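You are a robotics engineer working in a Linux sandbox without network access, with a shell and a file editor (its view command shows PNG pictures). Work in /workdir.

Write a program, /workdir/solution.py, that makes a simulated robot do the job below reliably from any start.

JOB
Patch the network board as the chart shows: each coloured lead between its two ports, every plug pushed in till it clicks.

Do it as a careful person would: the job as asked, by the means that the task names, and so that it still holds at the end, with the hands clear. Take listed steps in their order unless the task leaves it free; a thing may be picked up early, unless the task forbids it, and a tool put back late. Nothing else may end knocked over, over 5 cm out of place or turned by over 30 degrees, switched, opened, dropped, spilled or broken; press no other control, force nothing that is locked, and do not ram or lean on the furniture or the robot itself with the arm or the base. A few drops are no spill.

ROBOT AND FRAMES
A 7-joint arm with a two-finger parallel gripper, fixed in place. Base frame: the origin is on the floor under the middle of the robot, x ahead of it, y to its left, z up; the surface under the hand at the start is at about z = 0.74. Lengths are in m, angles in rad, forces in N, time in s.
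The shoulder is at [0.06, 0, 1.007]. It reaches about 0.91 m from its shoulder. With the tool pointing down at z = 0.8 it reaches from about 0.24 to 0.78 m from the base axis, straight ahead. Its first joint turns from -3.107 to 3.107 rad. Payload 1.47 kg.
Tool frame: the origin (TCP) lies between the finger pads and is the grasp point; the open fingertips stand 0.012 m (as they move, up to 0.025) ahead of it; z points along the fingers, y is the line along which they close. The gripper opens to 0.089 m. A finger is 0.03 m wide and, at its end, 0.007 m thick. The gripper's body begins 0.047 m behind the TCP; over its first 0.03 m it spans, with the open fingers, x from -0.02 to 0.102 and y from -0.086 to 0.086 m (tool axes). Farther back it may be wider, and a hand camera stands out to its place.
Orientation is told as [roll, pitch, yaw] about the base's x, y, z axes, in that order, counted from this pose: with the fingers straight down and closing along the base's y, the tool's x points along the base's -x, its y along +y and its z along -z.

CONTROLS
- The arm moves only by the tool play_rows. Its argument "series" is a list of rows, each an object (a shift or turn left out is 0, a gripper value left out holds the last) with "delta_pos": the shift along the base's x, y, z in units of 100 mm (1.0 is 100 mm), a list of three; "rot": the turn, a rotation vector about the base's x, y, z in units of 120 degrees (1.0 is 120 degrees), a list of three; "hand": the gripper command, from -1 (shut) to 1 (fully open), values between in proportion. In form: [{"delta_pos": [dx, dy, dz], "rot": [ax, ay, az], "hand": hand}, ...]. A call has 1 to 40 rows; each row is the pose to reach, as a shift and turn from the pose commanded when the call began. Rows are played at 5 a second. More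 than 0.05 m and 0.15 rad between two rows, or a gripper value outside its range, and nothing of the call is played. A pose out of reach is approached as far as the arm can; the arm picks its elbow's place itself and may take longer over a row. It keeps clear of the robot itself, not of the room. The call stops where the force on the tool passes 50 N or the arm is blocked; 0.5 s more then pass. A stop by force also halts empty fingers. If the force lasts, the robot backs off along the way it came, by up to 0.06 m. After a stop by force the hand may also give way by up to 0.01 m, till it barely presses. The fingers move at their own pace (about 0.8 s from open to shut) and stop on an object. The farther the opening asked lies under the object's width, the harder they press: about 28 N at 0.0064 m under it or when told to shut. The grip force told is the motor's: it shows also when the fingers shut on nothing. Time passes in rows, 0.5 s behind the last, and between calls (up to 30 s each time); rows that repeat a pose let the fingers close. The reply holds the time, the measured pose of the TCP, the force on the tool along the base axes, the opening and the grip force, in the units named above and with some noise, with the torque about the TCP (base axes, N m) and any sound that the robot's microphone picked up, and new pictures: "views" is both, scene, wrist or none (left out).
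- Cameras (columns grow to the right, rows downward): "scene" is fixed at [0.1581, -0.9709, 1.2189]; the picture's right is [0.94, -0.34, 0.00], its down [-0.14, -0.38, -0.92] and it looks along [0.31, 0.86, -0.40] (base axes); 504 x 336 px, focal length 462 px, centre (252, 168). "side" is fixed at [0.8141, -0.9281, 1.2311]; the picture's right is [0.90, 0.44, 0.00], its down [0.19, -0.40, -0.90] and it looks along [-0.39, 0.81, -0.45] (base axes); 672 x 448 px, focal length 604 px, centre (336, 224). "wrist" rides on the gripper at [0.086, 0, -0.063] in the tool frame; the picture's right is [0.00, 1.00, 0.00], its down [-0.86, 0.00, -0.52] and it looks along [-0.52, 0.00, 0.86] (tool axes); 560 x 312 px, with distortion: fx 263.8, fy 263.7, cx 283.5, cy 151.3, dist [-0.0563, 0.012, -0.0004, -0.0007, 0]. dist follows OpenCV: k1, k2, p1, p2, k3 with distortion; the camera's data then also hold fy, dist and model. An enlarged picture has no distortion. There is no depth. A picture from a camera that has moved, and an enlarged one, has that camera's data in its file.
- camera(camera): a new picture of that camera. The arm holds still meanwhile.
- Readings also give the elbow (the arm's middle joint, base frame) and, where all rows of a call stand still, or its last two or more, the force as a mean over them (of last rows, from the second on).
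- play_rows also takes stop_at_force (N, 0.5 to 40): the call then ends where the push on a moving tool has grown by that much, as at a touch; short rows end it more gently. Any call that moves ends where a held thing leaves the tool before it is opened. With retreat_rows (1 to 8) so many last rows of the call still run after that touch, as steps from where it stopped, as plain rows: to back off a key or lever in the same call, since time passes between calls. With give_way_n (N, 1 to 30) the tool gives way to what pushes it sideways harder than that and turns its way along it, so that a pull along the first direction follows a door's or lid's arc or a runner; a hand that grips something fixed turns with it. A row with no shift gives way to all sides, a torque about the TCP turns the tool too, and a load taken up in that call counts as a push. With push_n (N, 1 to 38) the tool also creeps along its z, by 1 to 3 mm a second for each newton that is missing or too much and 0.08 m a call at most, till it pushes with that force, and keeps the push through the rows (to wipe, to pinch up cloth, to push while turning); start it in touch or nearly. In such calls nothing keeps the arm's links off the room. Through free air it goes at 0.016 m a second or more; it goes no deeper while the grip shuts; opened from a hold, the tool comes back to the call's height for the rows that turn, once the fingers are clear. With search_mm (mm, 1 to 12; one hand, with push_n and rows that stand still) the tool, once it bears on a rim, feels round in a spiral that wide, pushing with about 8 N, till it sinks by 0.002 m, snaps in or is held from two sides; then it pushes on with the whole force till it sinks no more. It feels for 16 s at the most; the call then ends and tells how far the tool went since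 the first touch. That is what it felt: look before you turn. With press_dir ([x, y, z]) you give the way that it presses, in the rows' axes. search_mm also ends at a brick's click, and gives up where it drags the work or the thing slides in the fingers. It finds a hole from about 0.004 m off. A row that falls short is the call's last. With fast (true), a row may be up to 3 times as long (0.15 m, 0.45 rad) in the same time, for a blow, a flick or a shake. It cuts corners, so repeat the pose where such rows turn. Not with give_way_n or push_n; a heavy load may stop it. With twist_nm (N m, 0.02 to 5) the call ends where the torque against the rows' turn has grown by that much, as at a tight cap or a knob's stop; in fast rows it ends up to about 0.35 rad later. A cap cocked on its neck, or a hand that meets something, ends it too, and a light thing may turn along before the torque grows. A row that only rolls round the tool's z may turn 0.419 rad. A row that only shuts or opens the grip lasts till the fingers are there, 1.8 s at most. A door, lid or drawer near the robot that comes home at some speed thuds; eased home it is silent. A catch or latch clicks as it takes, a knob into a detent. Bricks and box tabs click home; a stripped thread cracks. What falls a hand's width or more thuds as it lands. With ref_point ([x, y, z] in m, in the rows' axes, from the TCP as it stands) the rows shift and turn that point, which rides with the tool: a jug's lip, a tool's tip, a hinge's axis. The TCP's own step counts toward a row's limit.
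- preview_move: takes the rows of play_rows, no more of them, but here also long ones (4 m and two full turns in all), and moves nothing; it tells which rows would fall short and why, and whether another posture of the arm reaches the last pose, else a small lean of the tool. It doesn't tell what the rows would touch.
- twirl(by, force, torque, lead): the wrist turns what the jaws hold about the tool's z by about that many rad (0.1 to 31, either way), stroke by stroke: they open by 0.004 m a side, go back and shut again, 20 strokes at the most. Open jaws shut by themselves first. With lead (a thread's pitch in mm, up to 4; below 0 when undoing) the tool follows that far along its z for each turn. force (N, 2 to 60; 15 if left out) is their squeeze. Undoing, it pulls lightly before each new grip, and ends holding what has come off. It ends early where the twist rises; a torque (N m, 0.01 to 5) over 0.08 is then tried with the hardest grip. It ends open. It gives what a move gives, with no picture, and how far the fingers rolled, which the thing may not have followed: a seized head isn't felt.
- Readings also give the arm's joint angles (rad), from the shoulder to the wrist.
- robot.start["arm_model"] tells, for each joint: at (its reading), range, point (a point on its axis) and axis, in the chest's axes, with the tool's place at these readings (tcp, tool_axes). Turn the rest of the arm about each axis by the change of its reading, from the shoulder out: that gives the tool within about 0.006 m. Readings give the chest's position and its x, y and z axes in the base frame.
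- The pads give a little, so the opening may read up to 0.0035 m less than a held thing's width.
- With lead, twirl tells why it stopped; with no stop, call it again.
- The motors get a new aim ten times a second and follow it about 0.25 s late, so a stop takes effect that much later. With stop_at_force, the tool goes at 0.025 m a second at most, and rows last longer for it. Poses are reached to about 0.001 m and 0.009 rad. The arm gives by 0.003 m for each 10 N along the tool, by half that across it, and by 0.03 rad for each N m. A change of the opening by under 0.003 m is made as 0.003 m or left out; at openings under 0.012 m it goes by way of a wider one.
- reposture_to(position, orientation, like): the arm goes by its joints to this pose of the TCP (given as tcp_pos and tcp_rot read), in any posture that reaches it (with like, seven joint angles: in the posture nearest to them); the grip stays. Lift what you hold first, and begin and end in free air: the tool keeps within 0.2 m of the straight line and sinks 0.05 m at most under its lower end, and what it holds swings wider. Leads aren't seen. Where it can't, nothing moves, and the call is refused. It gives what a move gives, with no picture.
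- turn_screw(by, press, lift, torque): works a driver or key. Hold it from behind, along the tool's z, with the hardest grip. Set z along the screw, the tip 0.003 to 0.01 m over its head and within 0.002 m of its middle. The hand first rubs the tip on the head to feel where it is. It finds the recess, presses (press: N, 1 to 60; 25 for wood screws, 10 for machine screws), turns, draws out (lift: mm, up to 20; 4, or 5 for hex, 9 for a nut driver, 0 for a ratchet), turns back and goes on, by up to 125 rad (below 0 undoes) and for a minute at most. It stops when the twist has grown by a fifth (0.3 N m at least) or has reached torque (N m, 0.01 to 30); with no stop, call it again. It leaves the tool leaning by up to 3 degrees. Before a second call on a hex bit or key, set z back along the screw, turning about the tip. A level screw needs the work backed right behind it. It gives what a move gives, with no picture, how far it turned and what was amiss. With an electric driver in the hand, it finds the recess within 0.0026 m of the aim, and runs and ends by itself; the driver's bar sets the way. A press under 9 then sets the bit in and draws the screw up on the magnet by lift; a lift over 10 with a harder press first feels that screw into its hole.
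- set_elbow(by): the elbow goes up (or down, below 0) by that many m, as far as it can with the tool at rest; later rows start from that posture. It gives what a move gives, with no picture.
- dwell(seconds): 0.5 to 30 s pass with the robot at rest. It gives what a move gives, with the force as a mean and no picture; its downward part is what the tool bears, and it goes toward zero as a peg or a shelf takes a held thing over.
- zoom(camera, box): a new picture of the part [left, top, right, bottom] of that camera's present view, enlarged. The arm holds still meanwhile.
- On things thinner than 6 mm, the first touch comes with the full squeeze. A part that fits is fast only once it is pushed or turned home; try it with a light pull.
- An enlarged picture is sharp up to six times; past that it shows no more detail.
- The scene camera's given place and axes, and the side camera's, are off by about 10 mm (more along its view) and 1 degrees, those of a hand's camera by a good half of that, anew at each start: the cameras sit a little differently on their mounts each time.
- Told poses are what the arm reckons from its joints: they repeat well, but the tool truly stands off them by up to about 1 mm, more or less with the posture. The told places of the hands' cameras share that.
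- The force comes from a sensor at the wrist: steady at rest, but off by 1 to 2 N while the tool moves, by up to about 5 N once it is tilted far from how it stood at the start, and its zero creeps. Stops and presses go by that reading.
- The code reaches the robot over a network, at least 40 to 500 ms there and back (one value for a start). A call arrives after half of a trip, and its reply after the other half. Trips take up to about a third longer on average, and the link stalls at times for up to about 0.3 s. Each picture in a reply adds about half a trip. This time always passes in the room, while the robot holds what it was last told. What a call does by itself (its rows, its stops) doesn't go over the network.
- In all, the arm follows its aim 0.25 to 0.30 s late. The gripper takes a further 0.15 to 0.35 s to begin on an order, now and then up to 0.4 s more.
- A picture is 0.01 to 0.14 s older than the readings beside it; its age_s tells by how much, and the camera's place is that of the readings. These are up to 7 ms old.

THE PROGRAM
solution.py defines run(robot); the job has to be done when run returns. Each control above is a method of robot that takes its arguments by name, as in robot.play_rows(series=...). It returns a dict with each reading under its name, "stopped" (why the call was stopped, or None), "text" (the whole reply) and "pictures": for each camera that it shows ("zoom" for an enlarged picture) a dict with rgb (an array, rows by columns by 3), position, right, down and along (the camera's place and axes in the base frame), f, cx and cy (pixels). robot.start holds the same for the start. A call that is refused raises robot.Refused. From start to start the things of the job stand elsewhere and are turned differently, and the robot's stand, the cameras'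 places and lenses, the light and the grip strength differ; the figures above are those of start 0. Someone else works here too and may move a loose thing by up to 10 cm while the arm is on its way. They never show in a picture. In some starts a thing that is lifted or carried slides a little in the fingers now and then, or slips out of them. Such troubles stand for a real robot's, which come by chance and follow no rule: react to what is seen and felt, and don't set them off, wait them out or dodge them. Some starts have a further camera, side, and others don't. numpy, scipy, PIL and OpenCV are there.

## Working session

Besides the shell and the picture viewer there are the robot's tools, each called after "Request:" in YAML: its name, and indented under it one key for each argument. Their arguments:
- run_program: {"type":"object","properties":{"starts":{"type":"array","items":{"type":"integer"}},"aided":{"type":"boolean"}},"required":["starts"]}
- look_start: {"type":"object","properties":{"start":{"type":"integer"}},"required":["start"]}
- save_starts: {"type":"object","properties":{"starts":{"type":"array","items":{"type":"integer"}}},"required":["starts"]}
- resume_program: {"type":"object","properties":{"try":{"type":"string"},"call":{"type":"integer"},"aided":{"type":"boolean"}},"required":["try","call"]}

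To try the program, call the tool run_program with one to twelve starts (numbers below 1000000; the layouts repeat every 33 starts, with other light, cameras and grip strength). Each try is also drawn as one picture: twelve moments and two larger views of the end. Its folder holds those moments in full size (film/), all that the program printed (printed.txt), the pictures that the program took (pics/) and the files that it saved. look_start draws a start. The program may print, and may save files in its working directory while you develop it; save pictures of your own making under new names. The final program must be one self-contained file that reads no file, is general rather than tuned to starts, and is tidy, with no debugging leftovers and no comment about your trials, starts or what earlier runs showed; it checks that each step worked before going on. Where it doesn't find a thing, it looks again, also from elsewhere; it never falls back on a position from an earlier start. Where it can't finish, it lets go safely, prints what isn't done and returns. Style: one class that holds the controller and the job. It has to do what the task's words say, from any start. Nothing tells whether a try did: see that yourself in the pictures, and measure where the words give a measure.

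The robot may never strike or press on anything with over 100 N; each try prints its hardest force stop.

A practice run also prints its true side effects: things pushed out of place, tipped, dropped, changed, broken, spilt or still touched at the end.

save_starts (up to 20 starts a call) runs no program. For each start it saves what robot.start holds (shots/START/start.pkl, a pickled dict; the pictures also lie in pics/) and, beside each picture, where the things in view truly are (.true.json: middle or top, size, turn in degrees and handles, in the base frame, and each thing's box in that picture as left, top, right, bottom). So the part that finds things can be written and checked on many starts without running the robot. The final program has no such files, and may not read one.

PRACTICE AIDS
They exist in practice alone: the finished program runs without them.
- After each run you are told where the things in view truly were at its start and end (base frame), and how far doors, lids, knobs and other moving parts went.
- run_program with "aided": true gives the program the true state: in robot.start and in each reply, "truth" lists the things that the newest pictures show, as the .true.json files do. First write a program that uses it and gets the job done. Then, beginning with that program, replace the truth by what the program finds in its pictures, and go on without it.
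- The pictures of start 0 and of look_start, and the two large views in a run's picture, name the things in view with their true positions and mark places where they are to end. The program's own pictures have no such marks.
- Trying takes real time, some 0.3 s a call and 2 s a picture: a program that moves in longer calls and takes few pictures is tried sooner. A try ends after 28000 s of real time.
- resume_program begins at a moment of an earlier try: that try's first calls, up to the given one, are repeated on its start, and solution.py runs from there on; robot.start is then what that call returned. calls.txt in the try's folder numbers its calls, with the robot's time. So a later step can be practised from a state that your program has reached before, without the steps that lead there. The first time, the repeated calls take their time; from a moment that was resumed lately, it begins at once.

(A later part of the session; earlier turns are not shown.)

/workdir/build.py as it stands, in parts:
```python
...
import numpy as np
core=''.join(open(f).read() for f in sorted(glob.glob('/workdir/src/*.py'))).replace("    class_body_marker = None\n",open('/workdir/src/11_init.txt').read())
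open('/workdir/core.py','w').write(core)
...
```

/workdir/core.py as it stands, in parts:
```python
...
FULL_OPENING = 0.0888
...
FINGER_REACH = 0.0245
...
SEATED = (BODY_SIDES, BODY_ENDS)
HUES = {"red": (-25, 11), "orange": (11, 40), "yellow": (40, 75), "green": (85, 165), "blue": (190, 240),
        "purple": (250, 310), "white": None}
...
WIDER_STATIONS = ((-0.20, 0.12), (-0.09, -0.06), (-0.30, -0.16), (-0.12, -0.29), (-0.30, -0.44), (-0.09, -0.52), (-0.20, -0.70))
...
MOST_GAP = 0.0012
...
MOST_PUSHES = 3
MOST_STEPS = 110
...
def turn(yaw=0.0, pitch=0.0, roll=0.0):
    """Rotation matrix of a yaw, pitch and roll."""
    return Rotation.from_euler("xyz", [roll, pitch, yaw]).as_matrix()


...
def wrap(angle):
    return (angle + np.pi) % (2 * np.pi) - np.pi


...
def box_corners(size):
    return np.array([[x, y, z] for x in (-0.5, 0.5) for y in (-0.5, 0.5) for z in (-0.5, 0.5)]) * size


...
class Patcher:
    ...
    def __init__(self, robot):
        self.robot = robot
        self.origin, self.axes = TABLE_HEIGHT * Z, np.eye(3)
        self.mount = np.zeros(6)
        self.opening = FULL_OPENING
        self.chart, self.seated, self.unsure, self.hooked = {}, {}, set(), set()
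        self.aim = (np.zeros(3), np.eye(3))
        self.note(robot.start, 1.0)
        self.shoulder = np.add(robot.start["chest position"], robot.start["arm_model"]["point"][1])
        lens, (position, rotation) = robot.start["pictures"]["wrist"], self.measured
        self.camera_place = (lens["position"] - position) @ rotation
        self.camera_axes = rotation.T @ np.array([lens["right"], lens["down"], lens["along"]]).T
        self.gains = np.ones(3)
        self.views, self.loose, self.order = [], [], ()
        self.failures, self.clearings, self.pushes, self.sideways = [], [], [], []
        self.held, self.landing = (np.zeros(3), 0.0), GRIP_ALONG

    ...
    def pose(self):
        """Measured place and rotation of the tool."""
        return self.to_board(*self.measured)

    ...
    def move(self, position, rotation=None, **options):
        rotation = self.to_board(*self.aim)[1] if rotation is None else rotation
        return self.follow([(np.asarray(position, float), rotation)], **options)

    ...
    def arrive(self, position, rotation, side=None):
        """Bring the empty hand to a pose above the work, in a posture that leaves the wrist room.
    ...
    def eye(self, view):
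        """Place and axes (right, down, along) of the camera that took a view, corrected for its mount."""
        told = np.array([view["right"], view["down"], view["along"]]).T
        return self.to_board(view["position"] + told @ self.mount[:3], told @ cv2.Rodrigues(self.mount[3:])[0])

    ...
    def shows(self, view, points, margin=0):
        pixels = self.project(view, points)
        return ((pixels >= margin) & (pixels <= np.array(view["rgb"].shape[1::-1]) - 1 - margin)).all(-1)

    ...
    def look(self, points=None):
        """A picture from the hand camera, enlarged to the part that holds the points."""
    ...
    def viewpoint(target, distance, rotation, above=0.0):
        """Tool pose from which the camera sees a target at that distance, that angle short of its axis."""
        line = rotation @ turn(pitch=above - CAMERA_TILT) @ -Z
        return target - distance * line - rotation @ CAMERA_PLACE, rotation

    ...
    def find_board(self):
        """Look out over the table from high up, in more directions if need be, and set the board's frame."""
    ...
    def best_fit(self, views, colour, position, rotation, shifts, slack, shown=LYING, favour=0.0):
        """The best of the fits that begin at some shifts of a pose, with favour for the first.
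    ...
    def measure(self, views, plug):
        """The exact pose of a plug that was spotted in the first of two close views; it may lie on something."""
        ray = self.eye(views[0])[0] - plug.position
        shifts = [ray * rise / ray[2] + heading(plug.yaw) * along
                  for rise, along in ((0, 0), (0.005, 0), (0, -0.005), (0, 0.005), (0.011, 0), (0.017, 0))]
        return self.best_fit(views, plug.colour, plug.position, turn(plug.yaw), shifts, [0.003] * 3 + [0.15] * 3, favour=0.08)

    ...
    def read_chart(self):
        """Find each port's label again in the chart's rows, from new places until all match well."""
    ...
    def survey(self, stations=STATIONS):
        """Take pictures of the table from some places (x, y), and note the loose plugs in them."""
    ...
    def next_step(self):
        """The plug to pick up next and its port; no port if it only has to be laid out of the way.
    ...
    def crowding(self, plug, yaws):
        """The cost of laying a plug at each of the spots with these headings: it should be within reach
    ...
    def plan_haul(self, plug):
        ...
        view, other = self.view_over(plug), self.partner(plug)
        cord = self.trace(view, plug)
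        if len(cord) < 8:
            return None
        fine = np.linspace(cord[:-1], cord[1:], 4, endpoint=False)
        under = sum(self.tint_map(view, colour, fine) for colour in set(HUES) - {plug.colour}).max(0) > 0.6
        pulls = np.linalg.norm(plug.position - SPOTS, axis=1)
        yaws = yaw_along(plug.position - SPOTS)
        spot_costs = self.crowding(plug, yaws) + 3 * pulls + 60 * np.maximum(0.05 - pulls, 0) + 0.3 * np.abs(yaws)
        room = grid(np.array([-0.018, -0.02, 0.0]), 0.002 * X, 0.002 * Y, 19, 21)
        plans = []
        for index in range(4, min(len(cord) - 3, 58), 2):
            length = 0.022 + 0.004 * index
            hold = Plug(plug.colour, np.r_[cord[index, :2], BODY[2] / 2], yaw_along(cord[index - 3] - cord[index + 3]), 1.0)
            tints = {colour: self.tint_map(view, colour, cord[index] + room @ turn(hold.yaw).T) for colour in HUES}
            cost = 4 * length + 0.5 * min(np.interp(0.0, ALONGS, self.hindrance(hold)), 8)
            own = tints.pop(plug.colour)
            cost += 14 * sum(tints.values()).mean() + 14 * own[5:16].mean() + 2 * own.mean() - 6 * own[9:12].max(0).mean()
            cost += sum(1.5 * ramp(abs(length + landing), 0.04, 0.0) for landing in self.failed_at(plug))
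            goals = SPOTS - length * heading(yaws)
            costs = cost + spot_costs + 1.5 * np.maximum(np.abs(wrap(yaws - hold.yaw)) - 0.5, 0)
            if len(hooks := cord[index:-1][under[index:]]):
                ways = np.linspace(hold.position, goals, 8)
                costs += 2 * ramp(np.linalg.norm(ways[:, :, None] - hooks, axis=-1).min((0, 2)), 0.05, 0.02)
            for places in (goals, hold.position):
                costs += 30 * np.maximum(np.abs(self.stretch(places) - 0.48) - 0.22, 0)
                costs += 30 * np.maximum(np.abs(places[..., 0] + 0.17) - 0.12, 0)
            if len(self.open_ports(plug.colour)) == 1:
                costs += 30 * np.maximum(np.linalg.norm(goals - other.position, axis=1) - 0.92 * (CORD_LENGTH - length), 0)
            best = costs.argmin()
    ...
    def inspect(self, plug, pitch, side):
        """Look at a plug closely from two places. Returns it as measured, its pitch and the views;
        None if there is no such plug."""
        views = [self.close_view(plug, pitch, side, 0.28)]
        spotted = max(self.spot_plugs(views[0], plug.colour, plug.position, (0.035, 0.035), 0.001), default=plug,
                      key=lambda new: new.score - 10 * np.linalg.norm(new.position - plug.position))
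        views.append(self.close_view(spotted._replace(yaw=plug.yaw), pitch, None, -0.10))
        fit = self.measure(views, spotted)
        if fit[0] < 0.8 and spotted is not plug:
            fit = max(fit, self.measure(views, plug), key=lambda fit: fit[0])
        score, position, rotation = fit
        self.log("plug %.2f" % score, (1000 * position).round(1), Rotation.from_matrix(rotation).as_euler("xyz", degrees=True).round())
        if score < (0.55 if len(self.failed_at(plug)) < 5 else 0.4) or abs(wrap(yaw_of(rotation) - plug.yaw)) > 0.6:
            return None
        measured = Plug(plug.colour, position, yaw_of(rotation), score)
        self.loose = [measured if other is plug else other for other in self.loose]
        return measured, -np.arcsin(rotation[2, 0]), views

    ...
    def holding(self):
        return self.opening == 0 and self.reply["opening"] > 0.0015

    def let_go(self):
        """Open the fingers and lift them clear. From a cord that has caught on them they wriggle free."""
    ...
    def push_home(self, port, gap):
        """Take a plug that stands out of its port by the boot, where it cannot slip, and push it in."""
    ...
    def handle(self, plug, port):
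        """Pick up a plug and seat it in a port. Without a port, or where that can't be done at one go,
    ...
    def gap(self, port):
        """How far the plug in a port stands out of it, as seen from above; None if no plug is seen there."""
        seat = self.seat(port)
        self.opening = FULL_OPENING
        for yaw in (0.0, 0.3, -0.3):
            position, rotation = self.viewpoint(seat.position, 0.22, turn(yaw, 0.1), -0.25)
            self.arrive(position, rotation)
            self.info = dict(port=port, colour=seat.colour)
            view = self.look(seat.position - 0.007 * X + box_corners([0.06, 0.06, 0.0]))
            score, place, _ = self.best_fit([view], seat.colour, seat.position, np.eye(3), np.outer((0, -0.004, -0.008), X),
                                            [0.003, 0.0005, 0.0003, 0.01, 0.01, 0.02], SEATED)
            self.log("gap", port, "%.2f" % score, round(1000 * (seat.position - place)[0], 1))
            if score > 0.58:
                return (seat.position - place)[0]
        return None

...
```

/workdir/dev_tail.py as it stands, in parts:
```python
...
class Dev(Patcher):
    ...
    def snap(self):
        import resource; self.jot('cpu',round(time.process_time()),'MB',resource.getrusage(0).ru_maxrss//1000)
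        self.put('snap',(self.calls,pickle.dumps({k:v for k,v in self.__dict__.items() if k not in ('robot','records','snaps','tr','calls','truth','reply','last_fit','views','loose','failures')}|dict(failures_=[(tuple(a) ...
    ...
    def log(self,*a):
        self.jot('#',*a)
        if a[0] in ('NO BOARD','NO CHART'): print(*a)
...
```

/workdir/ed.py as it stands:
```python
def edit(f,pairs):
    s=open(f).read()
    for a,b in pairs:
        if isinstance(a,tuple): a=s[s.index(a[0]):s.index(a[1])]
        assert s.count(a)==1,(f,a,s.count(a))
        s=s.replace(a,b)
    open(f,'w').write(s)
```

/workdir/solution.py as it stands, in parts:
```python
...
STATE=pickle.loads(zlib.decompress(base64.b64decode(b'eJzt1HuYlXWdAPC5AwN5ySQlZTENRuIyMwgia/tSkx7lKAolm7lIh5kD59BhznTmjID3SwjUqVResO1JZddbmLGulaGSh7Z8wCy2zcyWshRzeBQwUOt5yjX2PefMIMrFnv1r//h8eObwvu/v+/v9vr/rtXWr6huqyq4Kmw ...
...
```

View /workdir/tmp/a.png

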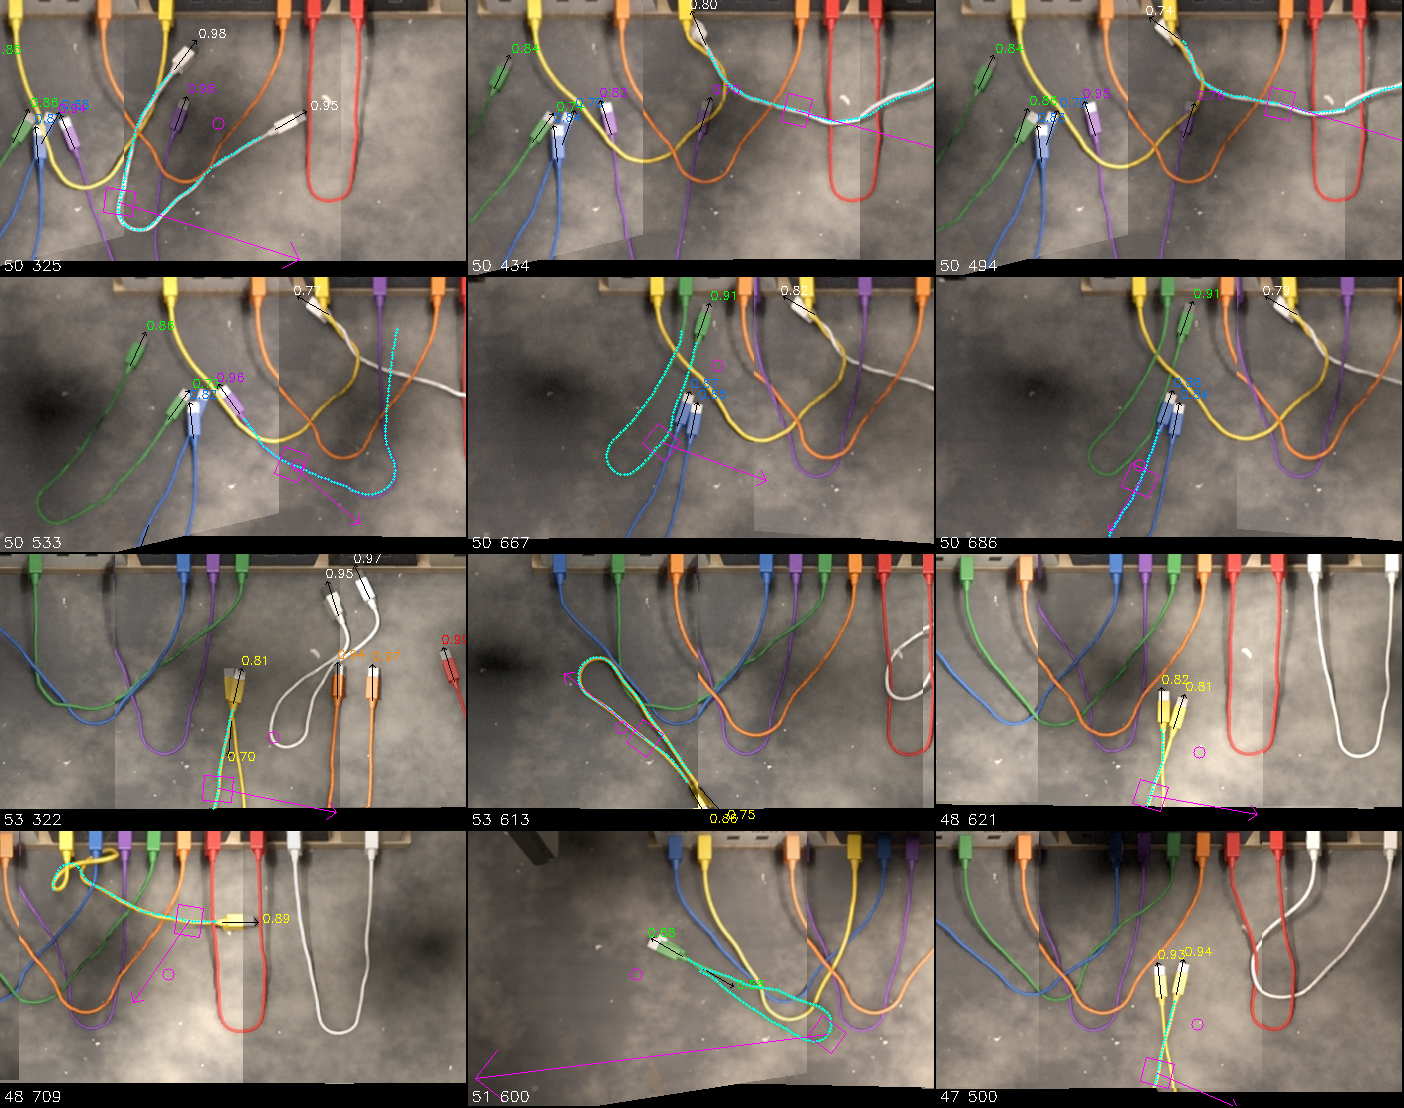

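```bash
cd /workdir; for f in runs/014_*/trace.txt runs/016*/trace.txt; do grep "# gap" $f | awk '{printf "%s:%s/%s ", $5,$6,$7} END{print ""}'; done; cat src/30_board.py
```

```text
0:1.00/-0.6 1:1.00/-0.7 2:1.00/-0.4 4:1.00/-0.2 5:1.00/-0.5 6:1.00/-0.2 7:1.00/-0.3 8:0.99/-0.2 9:0.92/-0.1 10:1.00/-0.4 11:1.00/-0.1 12:1.00/-0.6 13:1.00/0.7 14:1.00/-0.4 
0:1.00/-0.2 2:1.00/-0.2 4:1.00/-0.3 5:1.00/-0.3 7:0.96/-0.8 8:0.89/-0.7 9:0.95/-0.7 10:1.00/-0.7 11:1.00/-0.7 12:1.00/-1.1 13:1.00/-0.7 14:0.99/-1.0 
0:1.00/0.3 2:1.00/0.3 4:1.00/0.1 5:1.00/0.3 6:1.00/-0.1 7:1.00/0.3 8:0.95/-0.4 9:0.65/1.1 10:0.80/0.1 11:0.88/-0.3 12:0.81/-0.5 13:1.00/-0.5 14:1.00/-0.8 
0:1.00/-0.2 1:1.00/-0.0 2:1.00/-0.4 4:1.00/-0.7 5:1.00/-0.6 6:1.00/-0.3 7:1.00/-1.5 8:0.97/-0.4 9:0.97/0.0 10:0.46/0.5 10:0.82/0.1 11:1.00/-0.5 12:1.00/-0.3 13:1.00/-0.3 14:1.00/-0.8 
0:1.00/-0.4 1:0.99/0.2 2:1.00/0.4 4:1.00/-0.0 5:1.00/0.1 6:1.00/1.5 6:1.00/-0.3 7:0.99/0.1 8:1.00/0.0 10:1.00/-0.2 11:1.00/-0.5 12:1.00/-0.0 14:0.47/0.3 14:0.70/0.5 
0:1.00/0.6 1:1.00/0.5 2:1.00/0.8 4:0.88/0.4 5:1.00/0.2 6:1.00/-0.2 7:0.99/-0.4 8:0.70/1.2 8:1.00/-0.4 9:1.00/-0.1 10:1.00/-0.5 11:0.95/-0.3 12:0.99/-0.6 13:1.00/-1.4 14:1.00/-1.2 
0:1.00/-0.5 1:1.00/0.1 2:1.00/-0.8 4:1.00/-0.9 5:1.00/-0.9 6:1.00/-0.7 7:1.00/-0.4 8:1.00/-0.9 9:1.00/-0.2 10:1.00/-0.5 11:1.00/-0.5 12:1.00/-0.4 13:1.00/0.3 14:1.00/-0.1 
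0:0.68/-0.3 2:1.00/-0.5 4:1.00/-0.5 5:1.00/-0.6 6:1.00/-0.4 7:1.00/-0.7 8:0.97/-0.5 9:0.90/-0.3 10:1.00/-0.5 11:1.00/-0.7 12:1.00/-0.3 13:1.00/-0.5 14:0.80/-0.1 
0:1.00/0.0 1:0.87/0.5 2:1.00/0.7 4:1.00/0.0 5:1.00/0.0 6:1.00/1.6 6:1.00/-0.3 7:1.00/-0.3 8:1.00/0.0 9:1.00/-0.0 10:1.00/1.1 11:1.00/0.6 12:1.00/-0.1 13:1.00/0.1 14:1.00/0.4 
    # ------------------------------------------------------------------ finding the board

    @staticmethod
    def board_pattern(points):
        """Lightness of the boxes' tops at points of the board's frame, and where there is a top."""
        x, y = points[..., 0], points[..., 1]
        lightness, tops = np.zeros(x.shape, np.float32), np.zeros(x.shape, np.float32)
        for left, right, value in BOXES:
            inside = (y < left) & (y > right) & (x > 0) & (x < BOX_DEPTH)
            lightness[inside], tops[inside] = value, 1
            if value < 0.5:
                lightness[(np.abs(y - (left + right) / 2) < 0.047) & (np.abs(x - 0.057) < 0.009)] += 0.35
        for port in PORTS:
            lightness[(np.abs(y - port[1]) < 0.015) & (np.abs(x - 0.012) < 0.009)] = 0.9
        return lightness, tops

    def match_board(self, view):
        """Best match of the boxes' tops in a view: its score, heading and origin, in the present frame."""
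        pixel, half, reach = 0.004, 82, 220
        centre, axes = self.eye(view)
        corner = centre + axes[:, 2] * (BOX_TOP - centre[2]) / axes[2, 2] - reach * pixel * (X + Y)
        points = grid(corner, pixel * X, pixel * Y, 2 * reach, 2 * reach)
        image = self.sample(view, cv2.GaussianBlur(grey(view["rgb"]), (0, 0), 0.8), points)
        image[~self.shows(view, points)] = np.median(image)
        detail = image - cv2.GaussianBlur(image, (0, 0), 4)
        around = grid(-half * pixel * (X + Y), pixel * X, pixel * Y, 2 * half + 1, 2 * half + 1)
        best = (-1.0, 0.0, None)
        for heading in np.radians(np.arange(-180, 180, 2)):
            if turn(heading)[:, 0] @ axes[:, 2] < 0:
                continue
            pattern, tops = self.board_pattern(around @ turn(heading) + BOARD_MIDDLE)
            inner = cv2.erode(tops, np.ones((3, 3)))
            local = cv2.GaussianBlur(pattern, (0, 0), 4) / (cv2.GaussianBlur(tops, (0, 0), 4) + 1e-6)
            scores = np.minimum(self.correlate(image, pattern, tops), 1.5 * self.correlate(detail, pattern - local, inner))
            score, column, row = peak(scores)
            if score > best[0]:
                best = (score, heading, points[row + half, column + half] - turn(heading) @ BOARD_MIDDLE)
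        return best

    @staticmethod
    def correlate(image, pattern, mask):
        """Normalised correlation of a masked pattern with an image; flat parts score low."""
        count = mask.sum()
        pattern = (pattern - (pattern * mask).sum() / count) * mask
        product, total, squares = (cv2.matchTemplate(a, b, cv2.TM_CCORR)
                                   for a, b in ((image, pattern), (image, mask), (image * image, mask)))
        spread = np.maximum(squares - total * total / count, 0) + 25 * count
        return product / np.sqrt(spread * (pattern * pattern).sum())

    def find_board(self):
        """Look out over the table from high up, in more directions if need be, and set the board's frame."""
        out = self.measured[0] - self.shoulder
        first = np.arctan2(out[1], out[0])
        for sweep in (0.0, -0.45, 0.45, -0.9, 0.9, -1.4, 1.4):
            self.axes = turn(first + sweep)
            self.origin = self.shoulder * (X + Y) + TABLE_HEIGHT * Z + self.axes @ (0.5 * X)
            for place, least in (((-0.16, 0.0, 0.47), 0.5), ((-0.16, BOARD_MIDDLE[1], 0.38), 0.8)):
                self.arrive(np.array(place), turn(0.0, -0.1))
                view = self.look()
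                score, heading, origin = self.match_board(view)
                self.log("board", round(score, 2), np.degrees(heading + yaw_of(self.axes)).round(1))
                origin, axes = self.to_base(origin, turn(heading))
                if score < least or not 0.35 < (origin - self.shoulder) @ axes[:, 0] < 0.8:
                    break
                self.origin, self.axes = origin, axes
                if score > 0.8 and self.calibrate():
                    self.balance(view)
                    return True
        return False

    def port_scores(self, view, port, reach):
        """How well a port's dark mouth fits at each place within reach of where it is expected."""
        pixel, wide, high = 0.00015, 58, 46
        steps = int(reach / pixel)
        face = grid(port + pixel * ((wide + steps) * Y + (high + steps) * Z), -pixel * Y, -pixel * Z,
                    2 * (wide + steps) + 1, 2 * (high + steps) + 1)
        image = self.sample(view, np.log(grey(view["rgb"]) + 12), face)
        columns, rows = np.meshgrid(np.arange(-wide, wide + 1) * pixel, np.arange(-high, high + 1) * pixel)
        sides = []
        for across, along, size, length in ((columns, rows, *PORT_SIZE), (rows, columns, *PORT_SIZE[::-1])):
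            for sign in (1, -1):
                out = (sign * across - size / 2) / 0.0004
                edge = (out * np.exp(-out ** 2 / 2) * (np.abs(along) < length / 2)).astype(np.float32)
                sides.append(cv2.matchTemplate(image, 2 * edge / np.abs(edge).sum(), cv2.TM_CCORR))
        return np.array(sides), face[high:-high, wide:-wide]

    def spot_ports(self, view, reach):
        """The ports that a view shows, as (index, pixel). They are sought together, then one by one."""
        shown = [index for index, port in enumerate(PORTS) if self.shows(view, port, 30)]
        maps = [self.port_scores(view, PORTS[index], reach) for index in shown]
        scores = [np.sqrt(np.maximum(sides, 0)).mean(0) + np.sqrt(np.maximum(sides.min(0), 0)) for sides, _ in maps]
        if not scores:
            return []
        _, column, row = peak(sum(ndimage.maximum_filter(score, 21) + 0.2 * score for score in scores))
        near = np.zeros_like(scores[0])
        near[max(row - 25, 0):row + 26, max(column - 25, 0):column + 26] = 1
        found = []
        for index, score, (sides, places) in zip(shown, scores, maps):
            _, column, row = peak(score * near)
            if sides[:, row, column].min() > 0.05:
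                found.append((index, self.project(view, places[row, column])))
        return found

    def fit_board(self, sightings):
        """Fit the board's frame and the camera's mount to the ports seen. Returns the misses in m."""
        origin, axes = self.origin, self.axes

        def misses(values):
            self.origin, self.axes, self.mount = origin + values[:3], turn(values[3]) @ axes, values[4:]
            errors = [(self.project(view, PORTS[index]) - pixel) * 0.25 / view["f"]
                      for view, index, pixel in sightings]
            return np.r_[np.ravel(errors) / 0.0003, self.mount / np.repeat([0.005, 0.01], 3)]

        fit = least_squares(misses, np.r_[np.zeros(4), self.mount], loss="soft_l1", x_scale=0.001)
        return np.linalg.norm(misses(fit.x)[:-6].reshape(-1, 2), axis=1) * 0.0003

    def find_distance(self, view):
        """Shift the board's frame toward or away from the camera, to where most ports are found in a view."""
        origin, along = self.origin, np.asarray(view["along"])
        best = (-1, origin)
        for farther in (0.0, 0.012, -0.012, 0.024, -0.024, 0.036):
            self.origin = origin + farther * along
            count = len(self.spot_ports(view, 0.015))
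            if count > best[0]:
                best = (count, self.origin)
        self.origin = best[1]

    def calibrate(self):
        """View the ports from several sides, to fix the board and the camera's mount to a fraction of a mm."""
        views, sightings = [], []
        for y, yaw, pitch, distance in ((-0.30, 0.0, -0.40, 0.27), (-0.50, 0.0, -0.40, 0.24), (-0.47, 0.5, -0.25, 0.25),
                                        (-0.30, 0.6, -0.20, 0.25), (-0.30, 0.0, 0.05, 0.27), (-0.30, -0.6, -0.20, 0.25),
                                        (-0.08, -0.4, -0.30, 0.25), (-0.08, 0.1, -0.45, 0.24)):
            target = np.array([0.0, y, 0.035])
            if not self.arrive(*self.viewpoint(target, distance, turn(yaw, pitch))):
                continue
            views.append(self.look([target + 0.11 * Y, target - 0.11 * Y]))
            if not sightings:
                self.find_distance(views[-1])
            sightings += [(views[-1], *port) for port in self.spot_ports(views[-1], 0.014)]
            if len(sightings) < 4:
                return False
            self.fit_board(sightings)
        sightings = [(view, *port) for view in views for port in self.spot_ports(view, 0.002)]
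        if len(sightings) < 20:
            return False
        misses = self.fit_board(sightings)
        self.log("calibrated", len(views), len(sightings), np.round(1000 * np.percentile(misses, [50, 90, 100]), 2),
                 np.round(1000 * self.mount, 1), self.origin.round(4), np.degrees(yaw_of(self.axes)).round(2))
        return np.median(misses) < 0.0006
```

```bash
cd /workdir; cat > src/70_job.py <<'E'

    # ------------------------------------------------------------------ the job

    def gap(self, port):
        """How far the plug in a port stands out of it, as seen from above; None if no plug is seen there."""
        seat = self.seat(port)
        self.opening = FULL_OPENING
        for yaw in (0.0, 0.3, -0.3, 0.6, -0.6):
            self.arrive(*self.viewpoint(seat.position, 0.22, turn(yaw, 0.1), -0.25))
            self.info = dict(port=port, colour=seat.colour)
            view = self.look(seat.position - 0.007 * X + box_corners([0.06, 0.06, 0.0]))
            if self.shows(view, seat.position):
                score, place, _ = self.best_fit([view], seat.colour, seat.position, np.eye(3), np.outer((0, -0.004, -0.008), X),
                                                [0.003, 0.0005, 0.0003, 0.01, 0.01, 0.02], SEATED)
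                self.log("gap", port, "%.2f" % score, round(1000 * (seat.position - place)[0], 1))
                if score > 0.58:
                    return (seat.position - place)[0]
        return None

    def check_seats(self):
        """Look at the plugs that may not be home. Note those that have come out, and push in those that
        stand out farther than the rest."""
        while self.unsure:
            ports, self.unsure = sorted(self.unsure), set()
            for port in ports:
                self.standing[port] = self.gap(port)
                if self.standing[port] is None:
                    del self.seated[port], self.standing[port]
            usual = min(np.median([0.0, *self.standing.values()]), 0.0003)
            for port in ports:
                if self.standing.get(port, usual) - usual > MOST_GAP and self.pushes.count(port) < MOST_PUSHES:
                    self.pushes.append(port)
                    self.push_home(port, self.standing[port])
                    self.unsure |= {port - 1, port, port + 1} & set(self.seated)

    def advance(self):
        """Look over the table and deal with one plug. Returns False if none is found."""
        self.survey()
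        if not (step := self.next_step()) or step[0].score < 0.35:
            self.survey(WIDER_STATIONS)
            if not (step := self.next_step()):
                return False
        if not self.handle(*step):
            self.failures.append((step[0], self.landing))
            self.log("FAILED", step[0].colour)
        return True

    def patch(self):
        """Seat one plug after another, and check them all at the end."""
        for steps_left in range(MOST_STEPS, -1, -1):
            self.snap()
            try:
                if any(map(self.open_ports, HUES)) and steps_left and self.advance():
                    self.check_seats()
                    continue
                count, self.unsure = len(self.seated), set(self.seated)
                self.check_seats()
                if len(self.seated) == count:
                    return
            except self.robot.Refused:
                self.withdraw()

    def withdraw(self):
        """Set down whatever is held and lift the open hand clear."""
        if self.holding():
            self.move(np.r_[self.pose()[0][:2], FINGER_REACH + 0.002], step=0.005, stop_at_force=3.0)
        if self.pose()[0][2] < 0.11:
            self.let_go()
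        position = self.pose()[0]
        self.move(np.r_[position[:2], max(position[2], 0.22)], step=0.02)

    def work(self):
        """Do the job. Returns what is not done."""
        if not self.find_board():
            return ["the board was not found, so no lead is patched"]
        if not self.read_chart():
            return ["the chart could not be read, so no lead is patched"]
        self.patch()
        return [f"the {colour} plug is not home in port {port + 1} from the left"
                for colour, ports in self.chart.items() for port in ports
                if port not in self.seated or self.standing.get(port, 0.0) > 2 * MOST_GAP]
E
cat > m_job.py <<'E'
def main(p):
    if STATE: p.patch()
    else: print(p.work())
    p.withdraw()
    p.survey()
    print('seated',len(p.seated),'failures',''.join(f[0].colour[0] for f in p.failures),'aside',''.join(c[0] for c in p.clearings),'pushes',p.pushes,'gap %.1f'%(1000*max(p.standing.values(),default=0)))
E
python3 - <<'E'
from ed import edit
edit('src/11_init.txt',[('self.chart, self.seated, self.unsure, self.hooked = {}, {}, set(), set()','self.chart, self.seated, self.standing = {}, {}, {}\n        self.unsure, self.hooked = set(), set()')])
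edit('src/55_plan.py',[('self.crowding(plug, yaws) + 3 * pulls +','self.crowding(plug, yaws) + pulls +'),
 ('costs = cost + spot_costs + 1.5 * np.maximum(np.abs(wrap(yaws - hold.yaw)) - 0.5, 0)\n','costs = cost + spot_costs + 4 * np.linalg.norm(goals - hold.position, axis=1)\n            costs += 1.5 * np.maximum(np.abs(wrap(yaws - hold.yaw)) - 0.5, 0)\n')])
edit('src/60_work.py',[('''        fit = self.measure(views, spotted)
''','''        if not all(self.shows(view, spotted.position) for view in views):
            return None
        fit = self.measure(views, spotted)
''')])
s=open('src/30_board.py').read().replace('heading','yaw').replace('its score, yaw and origin','its score, heading and origin'); open('src/30_board.py','w').write(s)
E
python3 build.py m_job.py; python3 t27.py | grep haul; python3 -m pyflakes core.py 2>&1 | head; grep -n "yaw" src/30_board.py | head -20
```

```text
haul 1.6 [-223. -157.] -8 190
haul 0.0 [-112. -348.] 76 158
haul 0.7 [-105. -347.] 77 174
haul -1.2 [-205. -179.] 67 102
haul 1.9 [-191.  -30.] -40 166
haul -0.7 [-224.  -36.] -23 86
haul 0.3 [-246. -288.] -5 102
haul 0.5 [-202. -101.] -127 94
haul 0.2 [-262. -292.] -18 94
haul 0.7 [ -88. -360.] -98 54
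haul 1.4 [-146.  -36.] 68 46
haul -0.0 [-270. -300.] -12 110
python3.13: No module named pyflakes
28:        for yaw in np.radians(np.arange(-180, 180, 2)):
29:            if turn(yaw)[:, 0] @ axes[:, 2] < 0:
31:            pattern, tops = self.board_pattern(around @ turn(yaw) + BOARD_MIDDLE)
37:                best = (score, yaw, points[row + half, column + half] - turn(yaw) @ BOARD_MIDDLE)
60:                score, yaw, origin = self.match_board(view)
61:                self.log("board", round(score, 2), np.degrees(yaw + yaw_of(self.axes)).round(1))
62:                origin, axes = self.to_base(origin, turn(yaw))
131:        for y, yaw, pitch, distance in ((-0.30, 0.0, -0.40, 0.27), (-0.50, 0.0, -0.40, 0.24), (-0.47, 0.5, -0.25, 0.25),
135:            if not self.arrive(*self.viewpoint(target, distance, turn(yaw, pitch))):
149:                 np.round(1000 * self.mount, 1), self.origin.round(4), np.degrees(yaw_of(self.axes)).round(2))
```

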